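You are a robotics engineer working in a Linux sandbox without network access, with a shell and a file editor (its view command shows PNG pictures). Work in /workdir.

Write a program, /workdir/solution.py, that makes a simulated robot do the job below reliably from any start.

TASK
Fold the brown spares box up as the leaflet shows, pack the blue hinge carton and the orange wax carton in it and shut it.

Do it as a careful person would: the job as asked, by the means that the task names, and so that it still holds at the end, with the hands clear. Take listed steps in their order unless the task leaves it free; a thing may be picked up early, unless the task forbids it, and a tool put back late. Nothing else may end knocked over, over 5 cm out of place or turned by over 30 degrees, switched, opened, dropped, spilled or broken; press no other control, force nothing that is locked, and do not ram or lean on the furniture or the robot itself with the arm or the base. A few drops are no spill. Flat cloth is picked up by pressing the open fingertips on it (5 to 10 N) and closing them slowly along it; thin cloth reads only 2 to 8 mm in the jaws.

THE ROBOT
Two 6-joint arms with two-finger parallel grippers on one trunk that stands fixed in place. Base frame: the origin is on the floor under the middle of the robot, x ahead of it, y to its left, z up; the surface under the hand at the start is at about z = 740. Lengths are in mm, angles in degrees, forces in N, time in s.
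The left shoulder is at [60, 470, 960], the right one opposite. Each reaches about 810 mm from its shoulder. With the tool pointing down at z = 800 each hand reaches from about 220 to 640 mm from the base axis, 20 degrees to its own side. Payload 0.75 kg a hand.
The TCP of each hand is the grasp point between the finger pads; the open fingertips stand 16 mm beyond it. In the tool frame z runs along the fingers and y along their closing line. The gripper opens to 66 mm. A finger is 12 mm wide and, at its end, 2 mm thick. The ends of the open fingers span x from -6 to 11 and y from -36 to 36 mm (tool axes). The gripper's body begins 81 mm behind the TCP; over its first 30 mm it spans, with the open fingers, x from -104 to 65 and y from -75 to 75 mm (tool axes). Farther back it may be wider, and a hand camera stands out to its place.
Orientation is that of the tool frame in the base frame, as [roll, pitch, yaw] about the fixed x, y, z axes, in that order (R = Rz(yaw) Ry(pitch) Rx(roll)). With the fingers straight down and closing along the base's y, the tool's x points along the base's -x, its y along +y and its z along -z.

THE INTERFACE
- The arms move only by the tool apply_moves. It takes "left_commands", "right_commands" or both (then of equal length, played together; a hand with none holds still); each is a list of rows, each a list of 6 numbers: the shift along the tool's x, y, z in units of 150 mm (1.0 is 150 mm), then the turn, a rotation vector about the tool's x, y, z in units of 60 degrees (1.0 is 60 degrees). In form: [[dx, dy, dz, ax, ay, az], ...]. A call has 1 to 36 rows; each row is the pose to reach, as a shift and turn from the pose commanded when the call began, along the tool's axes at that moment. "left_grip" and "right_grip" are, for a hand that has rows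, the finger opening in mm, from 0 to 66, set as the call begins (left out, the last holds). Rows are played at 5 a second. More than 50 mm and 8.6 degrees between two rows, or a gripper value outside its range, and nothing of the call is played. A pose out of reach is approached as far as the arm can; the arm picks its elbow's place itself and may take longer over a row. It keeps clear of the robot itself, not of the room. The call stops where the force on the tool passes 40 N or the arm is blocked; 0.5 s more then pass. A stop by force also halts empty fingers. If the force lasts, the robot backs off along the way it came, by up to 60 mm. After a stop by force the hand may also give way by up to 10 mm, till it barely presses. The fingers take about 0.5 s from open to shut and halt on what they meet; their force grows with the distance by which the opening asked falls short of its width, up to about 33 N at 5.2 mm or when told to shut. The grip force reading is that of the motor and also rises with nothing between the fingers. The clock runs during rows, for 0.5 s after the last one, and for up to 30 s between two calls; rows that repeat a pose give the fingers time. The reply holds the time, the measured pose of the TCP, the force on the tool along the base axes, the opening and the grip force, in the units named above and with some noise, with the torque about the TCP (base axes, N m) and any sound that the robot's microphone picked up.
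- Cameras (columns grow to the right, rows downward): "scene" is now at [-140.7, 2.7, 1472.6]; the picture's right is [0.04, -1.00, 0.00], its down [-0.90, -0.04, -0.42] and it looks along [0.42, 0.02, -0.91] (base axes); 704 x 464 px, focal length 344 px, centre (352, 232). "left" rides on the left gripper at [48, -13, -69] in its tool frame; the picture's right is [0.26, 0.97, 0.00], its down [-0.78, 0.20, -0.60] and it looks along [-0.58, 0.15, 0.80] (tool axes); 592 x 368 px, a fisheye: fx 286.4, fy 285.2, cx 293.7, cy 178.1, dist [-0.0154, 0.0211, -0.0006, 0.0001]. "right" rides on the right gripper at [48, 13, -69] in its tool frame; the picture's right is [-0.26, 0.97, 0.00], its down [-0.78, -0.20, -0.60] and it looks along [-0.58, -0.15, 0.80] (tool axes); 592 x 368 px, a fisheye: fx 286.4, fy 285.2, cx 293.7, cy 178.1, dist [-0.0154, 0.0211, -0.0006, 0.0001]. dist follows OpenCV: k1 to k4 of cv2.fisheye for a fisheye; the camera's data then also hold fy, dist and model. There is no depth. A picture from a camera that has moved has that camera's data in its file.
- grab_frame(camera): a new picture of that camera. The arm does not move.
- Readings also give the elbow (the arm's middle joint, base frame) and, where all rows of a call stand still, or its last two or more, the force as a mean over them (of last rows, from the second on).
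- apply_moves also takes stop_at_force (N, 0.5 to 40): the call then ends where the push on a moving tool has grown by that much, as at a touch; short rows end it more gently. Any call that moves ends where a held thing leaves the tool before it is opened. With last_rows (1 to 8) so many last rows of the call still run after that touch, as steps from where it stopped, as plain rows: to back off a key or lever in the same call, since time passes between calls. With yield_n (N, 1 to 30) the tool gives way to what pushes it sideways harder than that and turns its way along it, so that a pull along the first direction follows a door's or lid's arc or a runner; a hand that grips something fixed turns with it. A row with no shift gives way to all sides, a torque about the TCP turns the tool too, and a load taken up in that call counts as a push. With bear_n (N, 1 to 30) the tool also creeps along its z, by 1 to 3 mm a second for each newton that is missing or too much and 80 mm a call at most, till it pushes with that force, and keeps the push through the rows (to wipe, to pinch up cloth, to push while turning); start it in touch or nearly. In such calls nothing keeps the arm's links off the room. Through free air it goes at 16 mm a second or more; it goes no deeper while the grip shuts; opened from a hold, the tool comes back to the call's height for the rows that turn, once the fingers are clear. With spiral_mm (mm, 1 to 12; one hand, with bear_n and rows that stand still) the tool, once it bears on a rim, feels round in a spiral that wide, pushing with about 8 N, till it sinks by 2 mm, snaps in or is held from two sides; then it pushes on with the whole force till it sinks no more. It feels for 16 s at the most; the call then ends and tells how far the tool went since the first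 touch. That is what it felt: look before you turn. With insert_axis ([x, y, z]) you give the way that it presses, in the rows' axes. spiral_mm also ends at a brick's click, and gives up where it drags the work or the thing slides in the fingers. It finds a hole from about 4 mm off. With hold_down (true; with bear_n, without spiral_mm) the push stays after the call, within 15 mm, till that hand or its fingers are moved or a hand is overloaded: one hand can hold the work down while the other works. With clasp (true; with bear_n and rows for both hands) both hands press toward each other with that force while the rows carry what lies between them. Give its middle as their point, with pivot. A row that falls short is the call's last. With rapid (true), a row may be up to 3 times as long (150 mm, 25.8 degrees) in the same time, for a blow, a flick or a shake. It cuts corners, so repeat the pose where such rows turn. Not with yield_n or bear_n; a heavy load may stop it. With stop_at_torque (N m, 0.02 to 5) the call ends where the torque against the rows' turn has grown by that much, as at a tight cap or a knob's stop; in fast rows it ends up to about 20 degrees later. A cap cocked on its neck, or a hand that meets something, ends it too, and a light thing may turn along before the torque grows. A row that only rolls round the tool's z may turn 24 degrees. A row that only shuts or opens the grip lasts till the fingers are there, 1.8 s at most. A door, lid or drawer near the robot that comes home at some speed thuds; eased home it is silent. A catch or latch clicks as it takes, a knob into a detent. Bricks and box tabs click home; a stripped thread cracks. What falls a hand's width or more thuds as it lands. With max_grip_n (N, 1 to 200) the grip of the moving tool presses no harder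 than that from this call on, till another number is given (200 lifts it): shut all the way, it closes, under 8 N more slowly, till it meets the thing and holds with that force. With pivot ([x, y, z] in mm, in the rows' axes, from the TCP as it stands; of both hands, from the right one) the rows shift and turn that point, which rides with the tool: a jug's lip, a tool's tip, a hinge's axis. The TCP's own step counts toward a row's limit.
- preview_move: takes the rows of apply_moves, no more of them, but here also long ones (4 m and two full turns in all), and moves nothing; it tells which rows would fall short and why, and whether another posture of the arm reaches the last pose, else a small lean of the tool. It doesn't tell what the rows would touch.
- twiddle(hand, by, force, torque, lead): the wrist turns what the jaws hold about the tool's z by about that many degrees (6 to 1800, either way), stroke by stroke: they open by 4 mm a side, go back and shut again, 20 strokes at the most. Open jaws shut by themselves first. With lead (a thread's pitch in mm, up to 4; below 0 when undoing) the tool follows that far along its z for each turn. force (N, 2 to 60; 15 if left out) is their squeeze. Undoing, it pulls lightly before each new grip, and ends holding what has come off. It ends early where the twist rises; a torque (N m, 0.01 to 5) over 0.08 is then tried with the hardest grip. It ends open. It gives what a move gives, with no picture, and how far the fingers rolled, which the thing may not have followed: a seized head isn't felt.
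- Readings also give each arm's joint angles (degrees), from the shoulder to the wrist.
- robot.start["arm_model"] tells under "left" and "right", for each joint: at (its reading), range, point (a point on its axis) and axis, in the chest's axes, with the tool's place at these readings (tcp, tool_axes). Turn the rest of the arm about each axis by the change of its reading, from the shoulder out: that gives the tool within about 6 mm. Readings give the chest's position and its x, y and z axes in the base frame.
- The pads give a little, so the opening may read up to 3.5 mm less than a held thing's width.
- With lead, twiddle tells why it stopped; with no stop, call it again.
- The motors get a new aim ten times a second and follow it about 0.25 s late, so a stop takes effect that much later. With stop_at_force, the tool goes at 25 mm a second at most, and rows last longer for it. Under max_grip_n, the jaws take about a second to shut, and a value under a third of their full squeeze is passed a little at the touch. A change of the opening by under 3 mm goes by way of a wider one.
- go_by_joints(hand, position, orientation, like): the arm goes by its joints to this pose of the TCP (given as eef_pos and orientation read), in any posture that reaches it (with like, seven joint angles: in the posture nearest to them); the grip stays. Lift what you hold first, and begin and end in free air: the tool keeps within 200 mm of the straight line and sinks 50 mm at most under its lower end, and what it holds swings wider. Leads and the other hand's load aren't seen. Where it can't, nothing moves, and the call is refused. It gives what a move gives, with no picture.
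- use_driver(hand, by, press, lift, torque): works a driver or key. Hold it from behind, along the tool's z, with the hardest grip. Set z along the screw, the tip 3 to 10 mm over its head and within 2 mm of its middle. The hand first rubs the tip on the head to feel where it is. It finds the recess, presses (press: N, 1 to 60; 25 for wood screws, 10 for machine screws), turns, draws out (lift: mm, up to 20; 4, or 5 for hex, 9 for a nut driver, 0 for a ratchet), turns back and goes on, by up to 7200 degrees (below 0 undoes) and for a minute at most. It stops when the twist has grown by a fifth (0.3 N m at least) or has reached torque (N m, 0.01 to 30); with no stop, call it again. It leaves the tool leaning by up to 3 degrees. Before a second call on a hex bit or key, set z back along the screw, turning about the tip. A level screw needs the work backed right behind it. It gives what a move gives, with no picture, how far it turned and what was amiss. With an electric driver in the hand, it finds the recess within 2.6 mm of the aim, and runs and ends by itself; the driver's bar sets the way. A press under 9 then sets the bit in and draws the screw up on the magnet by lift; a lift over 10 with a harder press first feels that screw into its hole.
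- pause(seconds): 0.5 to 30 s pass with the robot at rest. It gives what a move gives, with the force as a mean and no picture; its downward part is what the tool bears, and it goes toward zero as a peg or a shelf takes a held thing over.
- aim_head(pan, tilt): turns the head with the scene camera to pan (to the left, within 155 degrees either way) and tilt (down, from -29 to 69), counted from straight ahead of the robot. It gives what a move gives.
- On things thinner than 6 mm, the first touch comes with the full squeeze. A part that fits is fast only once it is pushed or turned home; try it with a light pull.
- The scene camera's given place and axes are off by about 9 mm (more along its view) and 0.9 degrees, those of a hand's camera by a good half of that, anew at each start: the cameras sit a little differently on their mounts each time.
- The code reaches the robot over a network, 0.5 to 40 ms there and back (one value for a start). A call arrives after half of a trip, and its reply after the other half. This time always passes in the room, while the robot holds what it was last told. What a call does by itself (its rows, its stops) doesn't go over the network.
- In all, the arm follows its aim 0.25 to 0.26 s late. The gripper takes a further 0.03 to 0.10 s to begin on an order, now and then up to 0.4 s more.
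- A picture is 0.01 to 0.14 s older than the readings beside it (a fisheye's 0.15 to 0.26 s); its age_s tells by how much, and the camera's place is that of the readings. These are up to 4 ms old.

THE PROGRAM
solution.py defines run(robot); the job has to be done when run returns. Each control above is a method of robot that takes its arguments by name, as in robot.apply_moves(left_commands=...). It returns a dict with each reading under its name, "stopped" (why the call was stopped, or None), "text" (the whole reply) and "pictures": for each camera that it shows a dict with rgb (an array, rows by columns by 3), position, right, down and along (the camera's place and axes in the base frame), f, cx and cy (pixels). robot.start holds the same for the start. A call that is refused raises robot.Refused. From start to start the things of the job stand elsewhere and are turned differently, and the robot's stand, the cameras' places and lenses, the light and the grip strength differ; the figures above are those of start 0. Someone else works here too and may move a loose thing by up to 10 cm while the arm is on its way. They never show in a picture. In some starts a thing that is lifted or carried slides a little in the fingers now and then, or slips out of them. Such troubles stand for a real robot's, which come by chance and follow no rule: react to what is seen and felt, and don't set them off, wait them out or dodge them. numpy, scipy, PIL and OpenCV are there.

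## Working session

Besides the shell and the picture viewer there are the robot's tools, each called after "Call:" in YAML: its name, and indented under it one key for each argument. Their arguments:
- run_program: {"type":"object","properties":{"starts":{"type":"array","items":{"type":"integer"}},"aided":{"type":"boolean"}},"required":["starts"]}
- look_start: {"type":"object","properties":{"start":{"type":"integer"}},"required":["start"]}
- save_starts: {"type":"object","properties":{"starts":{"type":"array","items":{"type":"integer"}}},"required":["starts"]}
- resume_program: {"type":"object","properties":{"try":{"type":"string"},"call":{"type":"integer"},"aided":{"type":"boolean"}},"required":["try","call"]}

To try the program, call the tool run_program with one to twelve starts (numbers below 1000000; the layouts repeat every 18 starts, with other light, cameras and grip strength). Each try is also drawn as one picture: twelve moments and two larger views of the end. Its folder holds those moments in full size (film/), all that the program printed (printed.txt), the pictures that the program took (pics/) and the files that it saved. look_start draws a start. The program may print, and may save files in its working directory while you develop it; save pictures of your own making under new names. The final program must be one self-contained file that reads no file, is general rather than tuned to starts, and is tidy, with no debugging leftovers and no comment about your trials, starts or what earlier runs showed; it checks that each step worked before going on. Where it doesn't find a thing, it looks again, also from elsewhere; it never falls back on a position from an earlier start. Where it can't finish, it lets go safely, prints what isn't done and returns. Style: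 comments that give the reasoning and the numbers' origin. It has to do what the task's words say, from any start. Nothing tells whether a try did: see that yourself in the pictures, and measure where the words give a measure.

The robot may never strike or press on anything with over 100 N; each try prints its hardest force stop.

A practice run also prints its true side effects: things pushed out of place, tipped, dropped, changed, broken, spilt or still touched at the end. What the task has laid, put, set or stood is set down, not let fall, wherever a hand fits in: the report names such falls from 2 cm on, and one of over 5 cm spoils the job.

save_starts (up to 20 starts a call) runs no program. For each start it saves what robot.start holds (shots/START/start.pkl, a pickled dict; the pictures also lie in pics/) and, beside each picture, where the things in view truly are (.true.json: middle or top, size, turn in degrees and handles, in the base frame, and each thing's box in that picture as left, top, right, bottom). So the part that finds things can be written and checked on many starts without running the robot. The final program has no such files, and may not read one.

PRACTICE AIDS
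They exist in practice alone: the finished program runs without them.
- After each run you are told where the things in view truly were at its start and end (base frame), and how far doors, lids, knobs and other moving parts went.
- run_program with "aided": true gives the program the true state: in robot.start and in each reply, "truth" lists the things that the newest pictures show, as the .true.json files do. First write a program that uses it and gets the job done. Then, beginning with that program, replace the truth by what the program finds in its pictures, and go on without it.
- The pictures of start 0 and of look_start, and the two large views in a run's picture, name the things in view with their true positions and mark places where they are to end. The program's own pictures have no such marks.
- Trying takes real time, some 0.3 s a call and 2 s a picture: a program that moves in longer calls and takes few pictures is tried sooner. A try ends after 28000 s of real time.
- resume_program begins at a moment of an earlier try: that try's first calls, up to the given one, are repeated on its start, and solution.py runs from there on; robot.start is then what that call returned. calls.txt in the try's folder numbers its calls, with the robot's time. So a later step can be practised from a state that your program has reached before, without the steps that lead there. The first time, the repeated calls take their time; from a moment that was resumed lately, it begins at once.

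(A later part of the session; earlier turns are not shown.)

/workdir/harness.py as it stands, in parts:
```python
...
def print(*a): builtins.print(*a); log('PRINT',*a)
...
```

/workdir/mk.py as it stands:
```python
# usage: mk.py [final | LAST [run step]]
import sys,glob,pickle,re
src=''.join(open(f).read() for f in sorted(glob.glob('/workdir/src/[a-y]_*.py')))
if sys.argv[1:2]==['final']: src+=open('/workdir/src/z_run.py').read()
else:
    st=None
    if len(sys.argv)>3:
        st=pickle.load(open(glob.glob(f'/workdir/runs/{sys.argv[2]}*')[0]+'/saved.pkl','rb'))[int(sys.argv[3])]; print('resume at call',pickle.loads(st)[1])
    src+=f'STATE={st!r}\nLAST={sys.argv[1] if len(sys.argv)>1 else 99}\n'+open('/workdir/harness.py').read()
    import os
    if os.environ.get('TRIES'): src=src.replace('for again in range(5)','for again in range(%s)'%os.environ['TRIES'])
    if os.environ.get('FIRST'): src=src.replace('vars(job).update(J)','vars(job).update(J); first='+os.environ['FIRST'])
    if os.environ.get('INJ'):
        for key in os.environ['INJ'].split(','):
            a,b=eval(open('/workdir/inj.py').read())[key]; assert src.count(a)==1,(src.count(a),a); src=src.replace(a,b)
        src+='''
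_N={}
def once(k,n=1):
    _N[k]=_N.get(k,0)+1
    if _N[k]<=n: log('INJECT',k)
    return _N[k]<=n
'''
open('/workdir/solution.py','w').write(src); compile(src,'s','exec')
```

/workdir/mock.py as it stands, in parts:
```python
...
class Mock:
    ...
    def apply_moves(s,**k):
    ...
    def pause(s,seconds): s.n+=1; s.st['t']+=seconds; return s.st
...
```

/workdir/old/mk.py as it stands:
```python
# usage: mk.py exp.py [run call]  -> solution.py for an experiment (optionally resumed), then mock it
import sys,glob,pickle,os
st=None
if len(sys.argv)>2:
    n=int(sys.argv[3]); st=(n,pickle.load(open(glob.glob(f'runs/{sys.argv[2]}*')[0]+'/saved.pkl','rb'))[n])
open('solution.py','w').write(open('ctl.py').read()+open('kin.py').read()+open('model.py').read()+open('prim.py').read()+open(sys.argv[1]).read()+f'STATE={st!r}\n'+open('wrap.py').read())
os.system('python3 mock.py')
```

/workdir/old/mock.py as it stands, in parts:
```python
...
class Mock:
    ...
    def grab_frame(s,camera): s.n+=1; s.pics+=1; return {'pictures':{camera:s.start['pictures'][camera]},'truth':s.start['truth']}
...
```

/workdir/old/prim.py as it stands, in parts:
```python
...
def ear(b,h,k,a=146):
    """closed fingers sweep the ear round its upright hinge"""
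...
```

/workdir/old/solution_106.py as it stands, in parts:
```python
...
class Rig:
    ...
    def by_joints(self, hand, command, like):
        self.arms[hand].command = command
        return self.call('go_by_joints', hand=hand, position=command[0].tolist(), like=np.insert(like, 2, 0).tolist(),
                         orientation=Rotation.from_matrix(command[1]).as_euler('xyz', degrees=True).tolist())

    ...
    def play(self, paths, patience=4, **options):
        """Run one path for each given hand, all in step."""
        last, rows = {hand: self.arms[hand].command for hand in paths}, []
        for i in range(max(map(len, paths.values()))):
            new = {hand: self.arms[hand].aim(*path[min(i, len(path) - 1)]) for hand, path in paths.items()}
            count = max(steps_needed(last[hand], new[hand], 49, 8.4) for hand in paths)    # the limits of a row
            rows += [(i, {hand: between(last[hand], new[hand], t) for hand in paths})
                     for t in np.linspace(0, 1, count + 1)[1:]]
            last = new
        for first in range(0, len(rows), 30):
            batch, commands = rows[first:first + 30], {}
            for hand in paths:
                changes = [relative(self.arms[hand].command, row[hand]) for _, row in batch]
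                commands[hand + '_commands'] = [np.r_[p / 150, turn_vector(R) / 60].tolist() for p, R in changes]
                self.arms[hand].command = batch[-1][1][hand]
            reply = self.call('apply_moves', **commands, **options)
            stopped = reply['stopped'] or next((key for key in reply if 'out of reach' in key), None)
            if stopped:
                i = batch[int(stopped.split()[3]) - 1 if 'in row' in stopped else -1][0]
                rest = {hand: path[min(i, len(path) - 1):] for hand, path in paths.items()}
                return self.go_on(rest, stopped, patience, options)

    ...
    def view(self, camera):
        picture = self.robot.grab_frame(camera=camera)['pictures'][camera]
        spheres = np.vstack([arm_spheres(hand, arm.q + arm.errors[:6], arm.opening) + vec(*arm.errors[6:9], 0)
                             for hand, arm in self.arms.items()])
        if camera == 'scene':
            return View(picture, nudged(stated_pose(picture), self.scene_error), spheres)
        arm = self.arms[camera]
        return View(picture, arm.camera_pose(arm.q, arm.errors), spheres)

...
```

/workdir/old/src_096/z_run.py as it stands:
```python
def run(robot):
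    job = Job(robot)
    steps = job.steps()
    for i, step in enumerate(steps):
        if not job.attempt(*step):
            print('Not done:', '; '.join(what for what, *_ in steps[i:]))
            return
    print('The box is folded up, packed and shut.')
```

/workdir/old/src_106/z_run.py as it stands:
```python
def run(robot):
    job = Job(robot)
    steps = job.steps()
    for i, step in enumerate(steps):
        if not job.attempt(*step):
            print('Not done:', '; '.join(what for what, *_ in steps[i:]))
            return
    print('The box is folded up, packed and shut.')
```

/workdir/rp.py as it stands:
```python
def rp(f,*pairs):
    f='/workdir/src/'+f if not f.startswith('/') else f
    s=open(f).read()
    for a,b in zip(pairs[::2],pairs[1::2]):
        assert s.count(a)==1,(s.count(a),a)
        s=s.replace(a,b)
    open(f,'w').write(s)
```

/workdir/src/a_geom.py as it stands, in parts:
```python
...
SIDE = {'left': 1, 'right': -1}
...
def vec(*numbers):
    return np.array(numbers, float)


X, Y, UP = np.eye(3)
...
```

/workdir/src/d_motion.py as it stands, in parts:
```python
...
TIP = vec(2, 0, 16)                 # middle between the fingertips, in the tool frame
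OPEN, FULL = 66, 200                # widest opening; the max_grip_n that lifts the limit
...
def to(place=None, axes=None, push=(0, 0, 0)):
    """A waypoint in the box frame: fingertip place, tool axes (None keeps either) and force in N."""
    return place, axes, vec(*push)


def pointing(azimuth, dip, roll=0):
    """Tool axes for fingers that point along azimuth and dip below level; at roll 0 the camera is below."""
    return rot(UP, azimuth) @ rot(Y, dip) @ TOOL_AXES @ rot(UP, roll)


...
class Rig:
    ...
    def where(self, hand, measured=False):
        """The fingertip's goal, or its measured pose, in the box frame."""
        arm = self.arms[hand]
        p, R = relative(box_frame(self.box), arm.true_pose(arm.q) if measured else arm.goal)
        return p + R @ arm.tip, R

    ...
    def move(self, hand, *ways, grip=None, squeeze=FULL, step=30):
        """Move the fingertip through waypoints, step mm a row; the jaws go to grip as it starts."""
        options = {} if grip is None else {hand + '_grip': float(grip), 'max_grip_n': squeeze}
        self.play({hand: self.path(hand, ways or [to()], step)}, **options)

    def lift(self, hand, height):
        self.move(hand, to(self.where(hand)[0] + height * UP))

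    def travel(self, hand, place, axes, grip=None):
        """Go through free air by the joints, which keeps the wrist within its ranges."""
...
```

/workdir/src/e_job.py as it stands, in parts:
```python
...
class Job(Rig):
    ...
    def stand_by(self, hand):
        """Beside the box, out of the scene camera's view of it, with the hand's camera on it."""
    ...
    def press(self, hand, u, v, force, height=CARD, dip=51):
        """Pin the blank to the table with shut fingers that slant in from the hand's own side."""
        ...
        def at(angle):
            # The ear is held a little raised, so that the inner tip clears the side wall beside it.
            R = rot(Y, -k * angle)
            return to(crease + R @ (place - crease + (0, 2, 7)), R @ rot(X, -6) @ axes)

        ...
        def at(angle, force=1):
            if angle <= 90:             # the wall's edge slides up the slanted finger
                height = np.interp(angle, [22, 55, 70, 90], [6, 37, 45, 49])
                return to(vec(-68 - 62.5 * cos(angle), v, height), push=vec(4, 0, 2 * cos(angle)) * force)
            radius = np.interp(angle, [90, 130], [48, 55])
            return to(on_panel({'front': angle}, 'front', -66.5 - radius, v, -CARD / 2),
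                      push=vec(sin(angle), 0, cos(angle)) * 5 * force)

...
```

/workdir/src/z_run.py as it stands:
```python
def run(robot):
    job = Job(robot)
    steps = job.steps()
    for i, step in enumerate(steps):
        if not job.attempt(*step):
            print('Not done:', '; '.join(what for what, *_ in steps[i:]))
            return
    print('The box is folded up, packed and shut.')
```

```bash
cd /workdir
sed -n 95,135p runs/106_start78/calls.txt | sed 's/apply_moves/M/; s/grab_frame/G/; s/go_by_joints/J/' | tr '\n' ';'; ls runs/106_start78/pics | grep png | tr '\n' ' '; echo;  sed -n 135,215p runs/106_start70/calls.txt | sed 's/apply_moves/M/; s/grab_frame/G/; s/go_by_joints/J/' | tr '\n' ';' | cut -c1-1800; ls runs/106_start70/pics | grep png | sed -n 36,62p | tr '\n' ' '
```

```text
95 153.2 s pause;96 153.2 s G;97 153.5 s G;98 155.3 s M;99 156.6 s M;100 158.9 s M;101 161.1 s M;102 164.8 s M;103 165.8 s pause;104 165.8 s G;105 166.2 s G;106 168.2 s M;107 169.1 s M;108 172.1 s M;109 173.8 s M;110 174.8 s M;111 177.5 s M;112 178.6 s pause;113 178.6 s G;114 181.0 s pause;115 181.0 s G;116 181.4 s G;117 181.5 s G;118 185.6 s pause;119 186.3 s J;120 187.0 s M;121 187.8 s M;122 188.5 s M;123 189.2 s J;124 190.0 s M;125 190.7 s M;126 191.5 s M;127 192.6 s pause;128 192.6 s G;129 192.9 s G;130 193.0 s G;131 199.1 s pause;132 199.2 s G;133 199.5 s G;134 199.6 s G;135 205.9 s pause;000_left.png 000_right.png 000_scene.png 009_scene.png 013_left.png 017_left.png 020_left.png 024_left.png 028_left.png 031_left.png 035_left.png 039_left.png 044_right.png 048_right.png 051_right.png 055_right.png 060_right.png 064_right.png 068_right.png 073_scene.png 077_scene.png 080_left.png 086_left.png 096_scene.png 099_right.png 105_right.png 116_scene.png 117_left.png 125_scene.png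 126_left.png 135_scene.png 137_scene.png 138_left.png 139_right.png 151_scene.png 152_left.png 153_right.png 155_scene.png 156_left.png 157_right.png 170_scene.png 171_left.png 172_right.png 174_scene.png 175_left.png 176_right.png 189_scene.png 190_left.png 191_right.png 193_scene.png 194_left.png 195_right.png 208_scene.png 209_left.png 210_right.png 212_scene.png 213_left.png 214_right.png 
135 222.2 s M;136 223.2 s M;137 224.3 s M;138 226.0 s M;139 231.6 s M;140 232.5 s M;141 233.8 s M;142 234.8 s pause;143 234.9 s G;144 235.2 s G;145 237.0 s M;146 239.5 s M;147 242.2 s M;148 243.2 s M;149 244.8 s M;150 245.9 s M;151 248.1 s M;152 249.1 s pause;153 249.1 s G;154 249.4 s G;155 251.8 s M;156 252.5 s J;157 253.3 s J;158 254.0 s M;159 256.8 s M;160 272.3 s pause;161 274.4 s M;162 277.2 s M;163 278.2 s pause;164 278.2 s G;165 278.6 s G;166 283.6 s pause;167 284.4 s J;168 285.1 s M;169 285.8 s M;170 286.5 s M;171 287.2 s J;172 288.3 s pause;173 288.3 s G;174 288.6 s G;175 288.7 s G;176 290.3 s M;177 293.4 s M;178 294.1 s J;179 295.3 s M;180 296.2 s M;181 297.2 s pause;182 297.2 s G;183 297.6 s G;184 299.9 s M;185 302.5 s M;186 303.2 s J;187 304.0 s J;188 304.9 s M;189 320.4 s pause;190 322.6 s M;191 325.8 s M;192 326.8 s pause;193 326.9 s G;194 327.2 s G;195 330.1 s pause;196 330.8 s J;197 331.5 s M;198 332.3 s M;199 333.0 s M;200 333.7 s J;201 334.7 s pause;202 334.7 s G;203 335.0 s G;204 335.1 s G;205 336.7 s M;206 340.2 s M;207 341.0 s J;208 342.1 s M;209 343.0 s M;210 344.0 s pause;211 344.1 s G;212 344.3 s G;213 346.5 s M;214 349.2 s M;215 350.0 s J;
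157_scene.png 158_right.png 169_scene.png 170_right.png 180_scene.png 181_right.png 192_scene.png 193_right.png 201_scene.png 202_left.png 203_right.png 210_scene.png 211_right.png 222_scene.png 223_right.png 231_scene.png 232_left.png 233_right.png 240_scene.png 241_right.png 252_scene.png 253_right.png 256_scene.png 257_right.png 293_scene.png 294_right.png 298_scene.png 
```

```bash
cd /workdir && python3 - <<'E'
import cv2,numpy as np
def g(r,n):
    a=cv2.imread(f'runs/106_start{r}/pics/{n}.png')
    if 'scene' in n: a=a[60:400,110:640]
    return cv2.resize(a,(480,300),interpolation=cv2.INTER_AREA)
cv2.imwrite('v/w.png',np.vstack([np.hstack([g(78,'126_left'),g(78,'135_scene'),g(78,'138_left')]),np.hstack([g(70,'170_right'),g(70,'181_right'),g(70,'193_right')])]))
E
```

```text
(no output)
```

View /workdir/v/w.png

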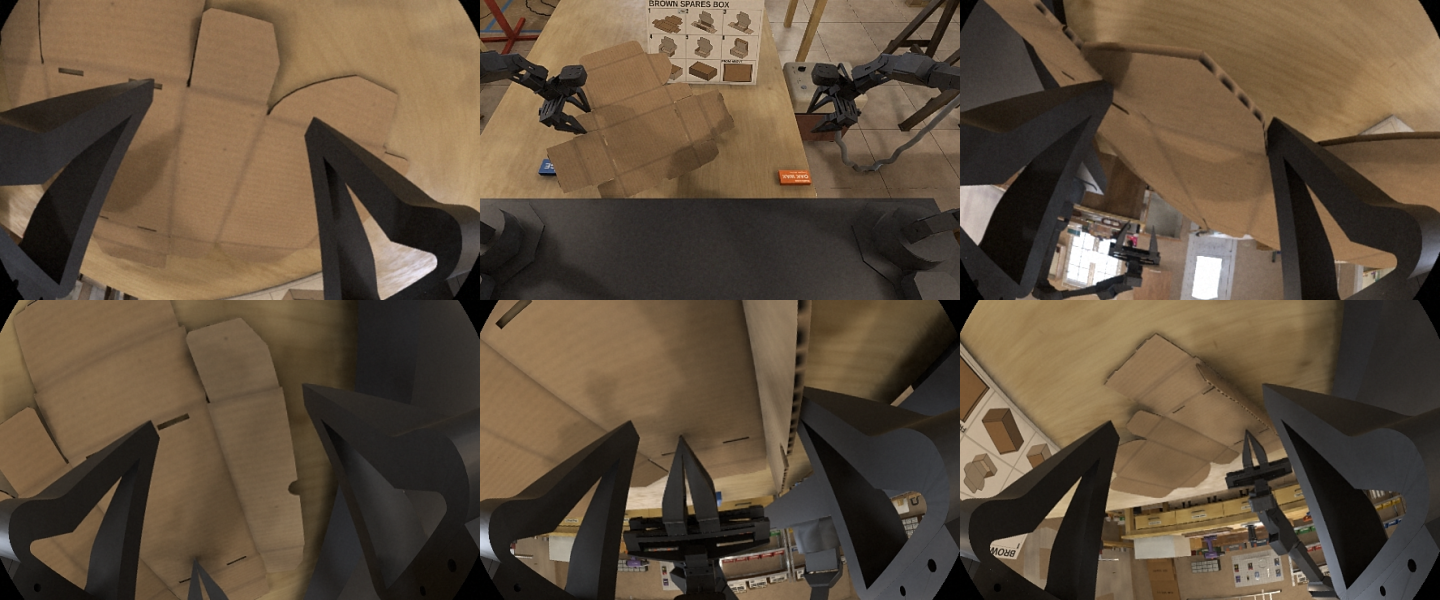

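```bash
cd /workdir && cat > solution.py <<'E'
import numpy as np
def run(robot):
    def show(h):
        r=robot.pause(seconds=0.5); T={}
        for c in ('scene',h): T.update({t['name']:t for t in robot.grab_frame(camera=c)['truth']})
        print(r[h+'_eef_pos'],r[h+'_grip_width'],r[h+'_ft_force'],[(n[17:],t.get('now')) for n,t in T.items() if abs(t.get('now',0))>1],[(t['centre'],t['yaw'],t['tilt']) for n,t in T.items() if n=='brown spares box'])
    r=robot.pause(seconds=0.5)
    if r['left_grip_width']>40:
        show('left'); robot.apply_moves(left_commands=[[0]*6],left_grip=66); show('left')
        robot.apply_moves(left_commands=[[0,0,-.2,0,0,0],[0,0,-.4,0,0,0]]); show('left')
    else: show('right')
E
```

```text
(no output)
```

Call:
resume_program:
  try: "106_start78"
  call: 108
  aided: true

```text
start 78: the program ran to its end; ended at 179 s after 12 calls; force stops 0; side effects: spares box left front ear is still touched; spares box left back ear is still touched; spares box left side is still touched; picture: runs/107_start78/film.png
truly, at the start (base frame, mm): brown spares box middle [348.0, 142.0, 741.0], turned -58.0 degrees; blue hinge carton middle [399.0, 430.0, 749.0], turned 151.0 degrees; brown spares box inside top [351.0, 144.0, 743.0], turned -58.0 degrees; orange wax carton middle [399.0, -250.0, 749.0], turned 51.0 degrees; brown spares box right front ear middle [338.0, -24.0, 741.0], turned to -0.0 degrees (shut 90.0, open 0.0); brown spares box left back ear middle [358.0, 308.0, 741.0], turned to 0.0 degrees (shut 90.0, open 0.0); brown spares box front wall middle [265.0, 90.0, 741.0], turned to 0.0 degrees (shut 90.0, open 0.0); brown spares box left lid wing middle [449.0, 349.0, 741.0], turned to 0.0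 degrees (shut 90.0, open 0.0); brown spares box right outer wall middle [423.0, 24.0, 741.0], turned to 0.0 degrees (shut 90.0, open 0.0); brown spares box right wall top middle [442.0, -6.0, 741.0], turned to 0.0 degrees (shut 90.0, open 0.0); brown spares box right inner wall middle [460.0, -35.0, 741.0], turned to 0.0 degrees (shut 90.0, open 0.0); brown spares box left inner wall middle [236.0, 319.0, 741.0], turned to 0.0 degrees (shut 90.0, open 0.0); brown spares box left wall top middle [255.0, 290.0, 741.0], turned to 0.0 degrees (shut 90.0, open 0.0); brown spares box left outer wall middle [273.0, 260.0, 741.0], turned to 0.0 degrees (shut 90.0, open 0.0); brown spares box back wall middle [431.0, 194.0, 741.0], turned to -0.0 degrees (shut 90.0, open 0.0); brown spares box lid middle [512.0, 246.0, 741.0], turned to -0.0 degrees (shut 90.0, open 0.0)
truly, at the end (base frame, mm): brown spares box middle [308.0, 24.0, 771.0], turned -78.0 degrees; blue hinge carton middle [325.0, 437.0, 749.0], turned 89.0 degrees; brown spares box inside top [312.0, 25.0, 773.0], turned -78.0 degrees; orange wax carton middle [287.0, -291.0, 749.0], turned 90.0 degrees; brown spares box left back ear middle [374.0, 174.0, 799.0], turned to 7.6 degrees (shut 90.0, open 0.0); brown spares box left lid wing middle [474.0, 182.0, 799.0], turned to 0.2 degrees (shut 90.0, open 0.0); brown spares box left outer wall middle [278.0, 160.0, 785.0], turned to -1.2 degrees (shut 90.0, open 0.0); brown spares box left wall top middle [271.0, 194.0, 788.0], turned to 0.4 degrees (shut 90.0, open 0.0); brown spares box left inner wall middle [264.0, 228.0, 791.0], turned to 0.1 degrees (shut 90.0, open 0.0); brown spares box back wall middle [404.0, 44.0, 781.0], turned to -3.3 degrees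 (shut 90.0, open 0.0); brown spares box lid middle [498.0, 64.0, 787.0], turned to -0.3 degrees (shut 90.0, open 0.0); brown spares box left front ear middle [186.0, 136.0, 771.0], turned to -4.3 degrees (shut 90.0, open 0.0); brown spares box tuck flap middle [588.0, 84.0, 792.0], turned to -0.0 degrees (shut 90.0, open 0.0); brown spares box right inner wall middle [353.0, -179.0, 751.0], turned to 0.1 degrees (shut 90.0, open 0.0); brown spares box front wall middle [213.0, 5.0, 759.0], turned to 0.0 degrees (shut 90.0, open 0.0); brown spares box right wall top middle [346.0, -146.0, 754.0], turned to 0.1 degrees (shut 90.0, open 0.0)
truly, parts that move: brown spares box right front ear turns from 90 (shut) to 0 (open) degrees: -0 at the start, -0 to -0 on the way, -0 at the end; brown spares box left back ear turns from 90 (shut) to 0 (open) degrees: 0 at the start, 0 to 32.9 on the way, 7.6 at the end; brown spares box front wall turns from 90 (shut) to 0 (open) degrees: 0 at the start, 0 to 0 on the way, 0 at the end; brown spares box left lid wing turns from 90 (shut) to 0 (open) degrees: 0 at the start, 0 to 0.2 on the way, 0.2 at the end; brown spares box right outer wall turns from 90 (shut) to 0 (open) degrees: 0 at the start, 0 to 0 on the way, 0 at the end; brown spares box right wall top turns from 90 (shut) to 0 (open) degrees: 0 at the start, 0 to 0.1 on the way, 0.1 at the end; brown spares box right inner wall turns from 90 (shut) to 0 (open) degrees: 0 at the start, 0 to 0.1 on the way, 0.1 at the end; brown spares box left inner wall turns from 90 (shut) to 0 (open) degrees: 0 at the start, 0 to 0.1 on the way, 0.1 at the end
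[381.9, 172.7, 762.6] 54.3 [-8.7, 7.0, 2.1] [('left back ear', 9.1)] [([316.0, 21.0, 743.0], -78.0, 1)]
[382.7, 171.9, 762.6] 66.0 [3.4, -3.0, 0.6] [('left back ear', 9.0)] [([312.0, 19.0, 743.0], -77.0, 1)]
[379.1, 175.4, 809.8] 66.0 [0.7, -0.8, -8.2] [('left back ear', 7.6), ('left outer wall', -1.2), ('back wall', -3.3), ('left front ear', -4.3)] [([308.0, 24.0, 771.0], -78.0, 9)]
```

Call:
resume_program:
  try: "106_start70"
  call: 147
  aided: true

```text
start 70: the program ran to its end; ended at 244 s after 4 calls; force stops 0; side effects: spares box is still touched; spares box right front ear is still touched; picture: runs/108_start70/film.png
truly, at the start (base frame, mm): brown spares box middle [320.0, -149.0, 741.0], turned -121.0 degrees; blue hinge carton middle [265.0, 294.0, 749.0], turned -10.0 degrees; brown spares box inside top [324.0, -151.0, 743.0], turned -121.0 degrees; orange wax carton middle [408.0, -461.0, 749.0], turned -1.0 degrees; brown spares box right back ear middle [333.0, -314.0, 741.0], turned to 0.0 degrees (shut 90.0, open 0.0); brown spares box right lid wing middle [425.0, -354.0, 741.0], turned to 0.0 degrees (shut 90.0, open 0.0); brown spares box left front ear middle [308.0, 16.0, 741.0], turned to -0.0 degrees (shut 90.0, open 0.0); brown spares box right wall top middle [229.0, -298.0, 741.0], turned to 0.0 degrees (shut 90.0, open 0.0); brown spares box right outer wall middle [247.0, -269.0, 741.0], turned to 0.0 degrees (shut 90.0, open 0.0); brown spares box right inner wall middle [211.0, -328.0, 741.0], turned to 0.0 degrees (shut 90.0, open 0.0); brown spares box back wall middle [404.0, -200.0, 741.0], turned to -0.0 degrees (shut 90.0, open 0.0); brown spares box left outer wall middle [393.0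, -29.0, 741.0], turned to 0.0 degrees (shut 90.0, open 0.0); brown spares box lid middle [486.0, -250.0, 741.0], turned to -0.0 degrees (shut 90.0, open 0.0); brown spares box left wall top middle [411.0, 0.0, 741.0], turned to 0.0 degrees (shut 90.0, open 0.0); brown spares box left inner wall middle [429.0, 30.0, 741.0], turned to 0.0 degrees (shut 90.0, open 0.0); brown spares box front wall middle [237.0, -98.0, 741.0], turned to 0.0 degrees (shut 90.0, open 0.0)
truly, at the end (base frame, mm): brown spares box middle [352.0, 21.0, 741.0], turned -76.0 degrees; blue hinge carton middle [330.0, 438.0, 749.0], turned -90.0 degrees; brown spares box inside top [355.0, 22.0, 743.0], turned -76.0 degrees; orange wax carton middle [290.0, -289.0, 749.0], turned 90.0 degrees; brown spares box right front ear middle [289.0, -133.0, 745.0], turned to -0.7 degrees (shut 90.0, open 0.0); brown spares box left outer wall middle [319.0, 157.0, 742.0], turned to 0.4 degrees (shut 90.0, open 0.0); brown spares box right outer wall middle [384.0, -115.0, 742.0], turned to 0.0 degrees (shut 90.0, open 0.0); brown spares box right wall top middle [393.0, -149.0, 742.0], turned to 0.3 degrees (shut 90.0, open 0.0); brown spares box right inner wall middle [401.0, -183.0, 742.0], turned to 0.1 degrees (shut 90.0, open 0.0); brown spares box left back ear middle [412.0, 174.0, 752.0], turned to 0.5 degrees (shut 90.0, open 0.0); brown spares box back wall middle [445.0, 43.0, 752.0], turned to 19.3 degrees (shut 90.0, open 0.0); brown spares box left wall top middle [310.0, 191.0, 742.0], turned to 0.1 degrees (shut 90.0, open 0.0); brown spares box left front ear middle [226.0, 129.0, 746.0], turned to 0.7 degrees (shut 90.0, open 0.0); brown spares box front wall middle [257.0, -2.0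, 746.0], turned to 7.4 degrees (shut 90.0, open 0.0); brown spares box left inner wall middle [302.0, 224.0, 742.0], turned to 0.1 degrees (shut 90.0, open 0.0); brown spares box right back ear middle [473.0, -88.0, 757.0], turned to 11.9 degrees (shut 90.0, open 0.0)
truly, parts that move: brown spares box right back ear turns from 90 (shut) to 0 (open) degrees: 0 at the start, 0 to 32.2 on the way, 11.9 at the end; brown spares box right lid wing turns from 90 (shut) to 0 (open) degrees: 0 at the start, 0 to 0.2 on the way, 0.2 at the end; brown spares box left front ear turns from 90 (shut) to 0 (open) degrees: -0 at the start, -0 to 0.7 on the way, 0.7 at the end; brown spares box right wall top turns from 90 (shut) to 0 (open) degrees: 0 at the start, 0 to 0.3 on the way, 0.3 at the end; brown spares box right outer wall turns from 90 (shut) to 0 (open) degrees: 0 at the start, 0 to 0 on the way, 0 at the end; brown spares box right inner wall turns from 90 (shut) to 0 (open) degrees: 0 at the start, 0 to 0.1 on the way, 0.1 at the end; brown spares box back wall turns from 90 (shut) to 0 (open) degrees: -0 at the start, -0.1 to 21.6 on the way, 19.3 at the end; brown spares box left outer wall turns from 90 (shut) to 0 (open) degrees: 0 at the start, 0 to 0.7 on the way, 0.4 at the end
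[315.4, -144.3, 764.4] 0.0 [-1.8, -3.0, 16.7] [('back wall', 19.3), ('front wall', 7.4), ('right back ear', 11.9)] [([352.0, 21.0, 741.0], -76.0, 0)]
```

```bash
cd /workdir && python3 mk.py final
python3 - <<'E'
import cv2,numpy as np,glob
f=[x for x in sorted(glob.glob('runs/107_start78/pics/*left.png'))][-3:]
a=[cv2.resize(cv2.imread(x)[20:260,100:484],(480,300),interpolation=cv2.INTER_CUBIC) for x in f]
def g(n):
    a=cv2.imread(f'runs/106_start70/pics/{n}.png')
    a=a[130:330,240:560] if 'scene' in n else a[0:230,180:548]
    return cv2.resize(a,(480,300),interpolation=cv2.INTER_CUBIC)
cv2.imwrite('v/w.png',np.vstack([np.hstack(a),np.hstack([g('180_scene'),g('192_scene'),g('193_right')])]))
E
```

```text
(no output)
```

View /workdir/v/w.png

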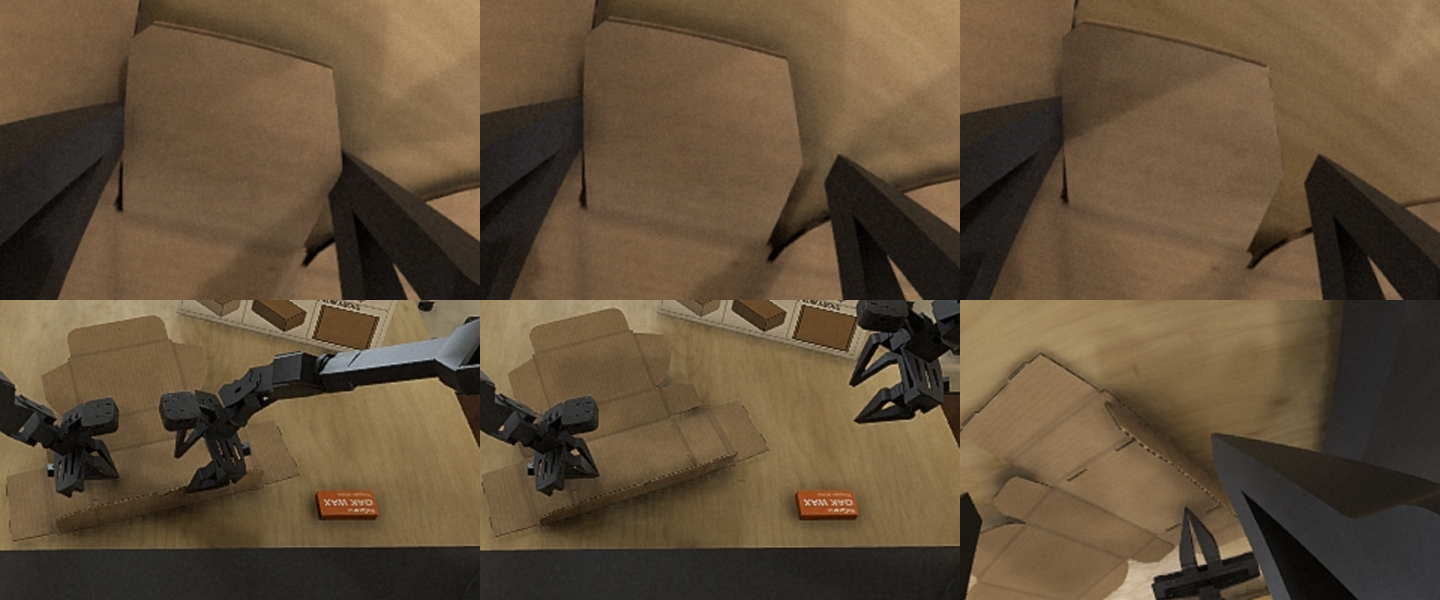

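```bash
cd /workdir && grep -n "ear = " src/b_box.py; python3 - <<'E'
from rp import rp
rp('e_job.py',
'''        if start < 35:
            # Left bent, the cranked ear would prop the wall on the side panel past 90 degrees.
            # It is pressed flat close to the wall's crease, so that the wall loses only a few degrees.
            arm.tip, place, start = TIP, vec(-76, -150, 4), start - 5
            self.travel(hand, place + 60 * UP, pointing(90, 75), 0)
            self.move(hand, to(place + 10 * UP), *[to(place, push=-3 * UP)] * 9)
            self.lift(hand, 60)
''','',
'''        for begin, end, step in ((80, 135, 10), (135, 155, 2)):
''','''        # Left bent inward, the cranked ear would prop the wall on the side panel. It has room to swing out
        # only now, so the hand twists about the finger behind the wall, and the other finger pushes the ear.
        place = vec(-67, -88, 40)
        self.move(hand, to(place, pointing(70, 78), 3 * X), *[to(place - 5 * X, pointing(-8, 78), 4 * X)] * 6)
        self.move(hand, to(place, pointing(70, 78), 3 * X), to(at(90)[0], pointing(90, 58), 3 * X))
        for begin, end, step in ((90, 135, 10), (135, 155, 2)):
''',
'''            self.move('left', grip=OPEN)
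            self.lift('left', 60)
            self.stand_by('left')
''','''            self.press('right', 30, -10, 16)        # a fingertip may be wedged in the slit beside the ear
            self.move('left', grip=OPEN)
            self.move('left', to(self.where('left')[0] + 45 * Y))
            self.lift('left', 60)
            for hand in SIDE:
                self.stand_by(hand)
''')
E
for l in 6 14; do python3 mock.py 8 $l 2>&1 | grep -i "fetch\|fold_front\|layout\|error\|trying"; done; TRIES=1 python3 mk.py 7 097_start68 6
```

```text
20:    ear = [(69.3, 105), (70, 164), (74, 168), (111, 168), (124, 143), (127, 105)]
layout 6 198 calls 47 pics 404 s
layout 14 173 calls 42 pics 361 s
resume at call 141
```

Call:
run_program:
  starts: [70,78,68]
  aided: true

```text
start 70: the program ran to its end; ended at 36 s after 21 calls; force stops 0; side effects: none; picture: runs/109_start70/film.png
truly, at the start (base frame, mm): brown spares box middle [320.0, -149.0, 741.0], turned -121.0 degrees; blue hinge carton middle [265.0, 294.0, 749.0], turned -10.0 degrees; brown spares box inside top [324.0, -151.0, 743.0], turned -121.0 degrees; orange wax carton middle [408.0, -461.0, 749.0], turned -1.0 degrees; brown spares box right back ear middle [333.0, -314.0, 741.0], turned to 0.0 degrees (shut 90.0, open 0.0); brown spares box right lid wing middle [425.0, -354.0, 741.0], turned to 0.0 degrees (shut 90.0, open 0.0); brown spares box left front ear middle [308.0, 16.0, 741.0], turned to -0.0 degrees (shut 90.0, open 0.0); brown spares box right wall top middle [229.0, -298.0, 741.0], turned to 0.0 degrees (shut 90.0, open 0.0); brown spares box right outer wall middle [247.0, -269.0, 741.0], turned to 0.0 degrees (shut 90.0, open 0.0); brown spares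 box right inner wall middle [211.0, -328.0, 741.0], turned to 0.0 degrees (shut 90.0, open 0.0); brown spares box back wall middle [404.0, -200.0, 741.0], turned to -0.0 degrees (shut 90.0, open 0.0); brown spares box left outer wall middle [393.0, -29.0, 741.0], turned to 0.0 degrees (shut 90.0, open 0.0); brown spares box lid middle [486.0, -250.0, 741.0], turned to -0.0 degrees (shut 90.0, open 0.0); brown spares box left wall top middle [411.0, 0.0, 741.0], turned to 0.0 degrees (shut 90.0, open 0.0); brown spares box left inner wall middle [429.0, 30.0, 741.0], turned to 0.0 degrees (shut 90.0, open 0.0); brown spares box front wall middle [237.0, -98.0, 741.0], turned to 0.0 degrees (shut 90.0, open 0.0)
truly, at the end (base frame, mm): brown spares box middle [321.0, -146.0, 742.0], turned -122.0 degrees; blue hinge carton middle [265.0, 294.0, 749.0], turned -10.0 degrees; brown spares box inside top [324.0, -148.0, 743.0], turned -122.0 degrees; orange wax carton middle [408.0, -461.0, 749.0], turned -1.0 degrees; brown spares box right back ear middle [332.0, -311.0, 742.0], turned to 0.0 degrees (shut 90.0, open 0.0); brown spares box right lid wing middle [424.0, -352.0, 742.0], turned to 0.0 degrees (shut 90.0, open 0.0); brown spares box right outer wall middle [247.0, -265.0, 742.0], turned to -0.0 degrees (shut 90.0, open 0.0); brown spares box right wall top middle [229.0, -294.0, 742.0], turned to 0.0 degrees (shut 90.0, open 0.0); brown spares box back wall middle [404.0, -198.0, 741.0], turned to 0.0 degrees (shut 90.0, open 0.0); brown spares box right inner wall middle [210.0, -324.0, 742.0], turned to 0.0 degrees (shut 90.0, open 0.0); brown spares box lid middle [486.0, -248.0, 742.0], turned to 0.0 degrees (shut 90.0, open 0.0); brown spares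 box right front ear middle [168.0, -209.0, 742.0], turned to 0.0 degrees (shut 90.0, open 0.0); brown spares box tuck flap middle [565.0, -297.0, 742.0], turned to 0.0 degrees (shut 90.0, open 0.0); brown spares box front wall middle [238.0, -94.0, 742.0], turned to -0.0 degrees (shut 90.0, open 0.0); brown spares box left back ear middle [474.0, -82.0, 742.0], turned to 0.0 degrees (shut 90.0, open 0.0); brown spares box left lid wing middle [551.0, -147.0, 742.0], turned to 0.0 degrees (shut 90.0, open 0.0)
truly, parts that move: brown spares box right back ear turns from 90 (shut) to 0 (open) degrees: 0 at the start, 0 to 0 on the way, 0 at the end; brown spares box right lid wing turns from 90 (shut) to 0 (open) degrees: 0 at the start, 0 to 0 on the way, 0 at the end; brown spares box left front ear turns from 90 (shut) to 0 (open) degrees: -0 at the start, -0 to -0 on the way, 0 at the end; brown spares box right wall top turns from 90 (shut) to 0 (open) degrees: 0 at the start, 0 to 0 on the way, 0 at the end; brown spares box right outer wall turns from 90 (shut) to 0 (open) degrees: 0 at the start, 0 to 0 on the way, -0 at the end; brown spares box right inner wall turns from 90 (shut) to 0 (open) degrees: 0 at the start, 0 to 0 on the way, 0 at the end; brown spares box back wall turns from 90 (shut) to 0 (open) degrees: -0 at the start, -0 to -0 on the way, 0 at the end; brown spares box left outer wall turns from 90 (shut) to 0 (open) degrees: 0 at the start, 0 to 0 on the way, 0 at the end
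Trying to fold up the front wall: the box is not to be seen
gave up fold up the front wall

start 78: the program ran to its end; ended at 36 s after 21 calls; force stops 0; side effects: none; picture: runs/109_start78/film.png
truly, at the start (base frame, mm): brown spares box middle [348.0, 142.0, 741.0], turned -58.0 degrees; blue hinge carton middle [399.0, 430.0, 749.0], turned 151.0 degrees; brown spares box inside top [351.0, 144.0, 743.0], turned -58.0 degrees; orange wax carton middle [399.0, -250.0, 749.0], turned 51.0 degrees; brown spares box right front ear middle [338.0, -24.0, 741.0], turned to -0.0 degrees (shut 90.0, open 0.0); brown spares box left back ear middle [358.0, 308.0, 741.0], turned to 0.0 degrees (shut 90.0, open 0.0); brown spares box front wall middle [265.0, 90.0, 741.0], turned to 0.0 degrees (shut 90.0, open 0.0); brown spares box left lid wing middle [449.0, 349.0, 741.0], turned to 0.0 degrees (shut 90.0, open 0.0); brown spares box right outer wall middle [423.0, 24.0, 741.0], turned to 0.0 degrees (shut 90.0, open 0.0); brown spares box right wall top middle [442.0, -6.0, 741.0], turned to 0.0 degrees (shut 90.0, open 0.0); brown spares box right inner wall middle [460.0, -35.0, 741.0], turned to 0.0 degrees (shut 90.0, open 0.0); brown spares box left inner wall middle [236.0, 319.0, 741.0], turned to 0.0 degrees (shut 90.0, open 0.0); brown spares box left wall top middle [255.0, 290.0, 741.0], turned to 0.0 degrees (shut 90.0, open 0.0); brown spares box left outer wall middle [273.0, 260.0, 741.0], turned to 0.0 degrees (shut 90.0, open 0.0); brown spares box back wall middle [431.0, 194.0, 741.0], turned to -0.0 degrees (shut 90.0, open 0.0); brown spares box lid middle [512.0, 246.0, 741.0], turned to -0.0 degrees (shut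 90.0, open 0.0)
truly, at the end (base frame, mm): brown spares box middle [319.0, 127.0, 741.0], turned -60.0 degrees; blue hinge carton middle [399.0, 430.0, 749.0], turned 151.0 degrees; brown spares box inside top [323.0, 129.0, 743.0], turned -60.0 degrees; orange wax carton middle [399.0, -250.0, 749.0], turned 51.0 degrees; brown spares box left back ear middle [336.0, 292.0, 742.0], turned to 0.0 degrees (shut 90.0, open 0.0); brown spares box left lid wing middle [430.0, 329.0, 742.0], turned to 0.0 degrees (shut 90.0, open 0.0); brown spares box left outer wall middle [250.0, 249.0, 742.0], turned to 0.0 degrees (shut 90.0, open 0.0); brown spares box left wall top middle [233.0, 279.0, 742.0], turned to -0.0 degrees (shut 90.0, open 0.0); brown spares box back wall middle [405.0, 176.0, 742.0], turned to 0.0 degrees (shut 90.0, open 0.0); brown spares box left inner wall middle [216.0, 309.0, 742.0], turned to -0.0 degrees (shut 90.0, open 0.0); brown spares box lid middle [488.0, 224.0, 742.0], turned to -0.0 degrees (shut 90.0, open 0.0); brown spares box left front ear middle [169.0, 196.0, 742.0], turned to -0.0 degrees (shut 90.0, open 0.0); brown spares box tuck flap middle [569.0, 270.0, 742.0], turned to 0.0 degrees (shut 90.0, open 0.0); brown spares box front wall middle [235.0, 79.0, 742.0], turned to 0.2 degrees (shut 90.0, open 0.0); brown spares box right inner wall middle [423.0, -54.0, 742.0], turned to -0.0 degrees (shut 90.0, open 0.0); brown spares box right back ear middle [470.0, 58.0, 742.0], turned to 0.2 degrees (shut 90.0, open 0.0)
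truly, parts that move: brown spares box right front ear turns from 90 (shut) to 0 (open) degrees: -0 at the start, -0 to 0.2 on the way, 0.2 at the end; brown spares box left back ear turns from 90 (shut) to 0 (open) degrees: 0 at the start, 0 to 0 on the way, 0 at the end; brown spares box front wall turns from 90 (shut) to 0 (open) degrees: 0 at the start, 0 to 0.2 on the way, 0.2 at the end; brown spares box left lid wing turns from 90 (shut) to 0 (open) degrees: 0 at the start, 0 to 0 on the way, 0 at the end; brown spares box right outer wall turns from 90 (shut) to 0 (open) degrees: 0 at the start, 0 to 0.2 on the way, 0 at the end; brown spares box right wall top turns from 90 (shut) to 0 (open) degrees: 0 at the start, 0 to 0 on the way, -0 at the end; brown spares box right inner wall turns from 90 (shut) to 0 (open) degrees: 0 at the start, 0 to 0 on the way, -0 at the end; brown spares box left inner wall turns from 90 (shut) to 0 (open) degrees: 0 at the start, 0 to 0 on the way, -0 at the end
Trying to fold up the front wall: the box is not to be seen
gave up fold up the front wall

start 68: the program ran to its end; ended at 30 s after 17 calls; force stops 0; side effects: none; picture: runs/109_start68/film.png
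truly, at the start (base frame, mm): brown spares box middle [295.0, 38.0, 741.0], turned -115.0 degrees; blue hinge carton middle [473.0, 330.0, 749.0], turned 97.0 degrees; brown spares box inside top [299.0, 36.0, 743.0], turned -115.0 degrees; orange wax carton middle [275.0, -303.0, 749.0], turned -147.0 degrees; brown spares box right back ear middle [326.0, -125.0, 741.0], turned to 0.0 degrees (shut 90.0, open 0.0); brown spares box right outer wall middle [236.0, -89.0, 741.0], turned to 0.0 degrees (shut 90.0, open 0.0); brown spares box right lid wing middle [422.0, -154.0, 741.0], turned to 0.0 degrees (shut 90.0, open 0.0); brown spares box right wall top middle [222.0, -121.0, 741.0], turned to 0.0 degrees (shut 90.0, open 0.0); brown spares box right inner wall middle [207.0, -152.0, 741.0], turned to 0.0 degrees (shut 90.0, open 0.0); brown spares box back wall middle [384.0, -4.0, 741.0], turned to -0.0 degrees (shut 90.0, open 0.0); brown spares box left outer wall middle [354.0, 165.0, 741.0], turned to 0.0 degrees (shut 90.0, open 0.0); brown spares box left front ear middle [264.0, 201.0, 741.0], turned to -0.0 degrees (shut 90.0, open 0.0); brown spares box left wall top middle [368.0, 196.0, 741.0], turned to 0.0 degrees (shut 90.0, open 0.0); brown spares box left inner wall middle [383.0, 227.0, 741.0], turned to 0.0 degrees (shut 90.0, open 0.0); brown spares box lid middle [472.0, -44.0, 741.0], turned to -0.0 degrees (shut 90.0, open 0.0); brown spares box right front ear middle [151.0, -44.0, 741.0], turned to -0.0 degrees (shut 90.0, open 0.0)
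truly, at the end (base frame, mm): brown spares box middle [273.0, 48.0, 742.0], turned -114.0 degrees; blue hinge carton middle [473.0, 330.0, 749.0], turned 97.0 degrees; brown spares box inside top [277.0, 46.0, 743.0], turned -114.0 degrees; orange wax carton middle [275.0, -303.0, 749.0], turned -147.0 degrees; brown spares box left inner wall middle [357.0, 240.0, 742.0], turned to 0.0 degrees (shut 90.0, open 0.0); brown spares box left wall top middle [343.0, 208.0, 742.0], turned to 0.0 degrees (shut 90.0, open 0.0); brown spares box left outer wall middle [329.0, 176.0, 742.0], turned to 0.1 degrees (shut 90.0, open 0.0); brown spares box left front ear middle [238.0, 210.0, 742.0], turned to 0.1 degrees (shut 90.0, open 0.0); brown spares box right lid wing middle [404.0, -141.0, 742.0], turned to 0.3 degrees (shut 90.0, open 0.0); brown spares box left back ear middle [415.0, 133.0, 742.0], turned to 0.0 degrees (shut 90.0, open 0.0); brown spares box right back ear middle [308.0, -114.0, 742.0], turned to 0.0 degrees (shut 90.0, open 0.0); brown spares box right inner wall middle [189.0, -144.0, 742.0], turned to -0.0 degrees (shut 90.0, open 0.0); brown spares box right wall top middle [203.0, -112.0, 742.0], turned to -0.1 degrees (shut 90.0, open 0.0); brown spares box right outer wall middle [217.0, -80.0, 742.0], turned to 0.1 degrees (shut 90.0, open 0.0); brown spares box left lid wing middle [501.0, 80.0, 742.0], turned to 0.2 degrees (shut 90.0, open 0.0); brown spares box front wall middle [183.0, 87.0, 742.0], turned to 0.1 degrees (shut 90.0, open 0.0)
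truly, parts that move: brown spares box right back ear turns from 90 (shut) to 0 (open) degrees: 0 at the start, 0 to 0 on the way, 0 at the end; brown spares box right outer wall turns from 90 (shut) to 0 (open) degrees: 0 at the start, 0 to 0.2 on the way, 0.1 at the end; brown spares box right lid wing turns from 90 (shut) to 0 (open) degrees: 0 at the start, 0 to 0.3 on the way, 0.3 at the end; brown spares box right wall top turns from 90 (shut) to 0 (open) degrees: 0 at the start, -0.1 to 0 on the way, -0.1 at the end; brown spares box right inner wall turns from 90 (shut) to 0 (open) degrees: 0 at the start, 0 to 0 on the way, -0 at the end; brown spares box back wall turns from 90 (shut) to 0 (open) degrees: -0 at the start, -0 to 0.1 on the way, 0 at the end; brown spares box left outer wall turns from 90 (shut) to 0 (open) degrees: 0 at the start, 0 to 0.3 on the way, 0.1 at the end; brown spares box left front ear turns from 90 (shut) to 0 (open) degrees: -0 at the start, -0 to 0.1 on the way, 0.1 at the end
Trying to fold up the front wall: the front fold stands at only -0 degrees
gave up fold up the front wall
```

```bash
cd /workdir; python3 mk.py 8; grep -n "^STATE\|^LAST" solution.py | cut -c1-40
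```

```text
1769:STATE=None
1770:LAST=8
```

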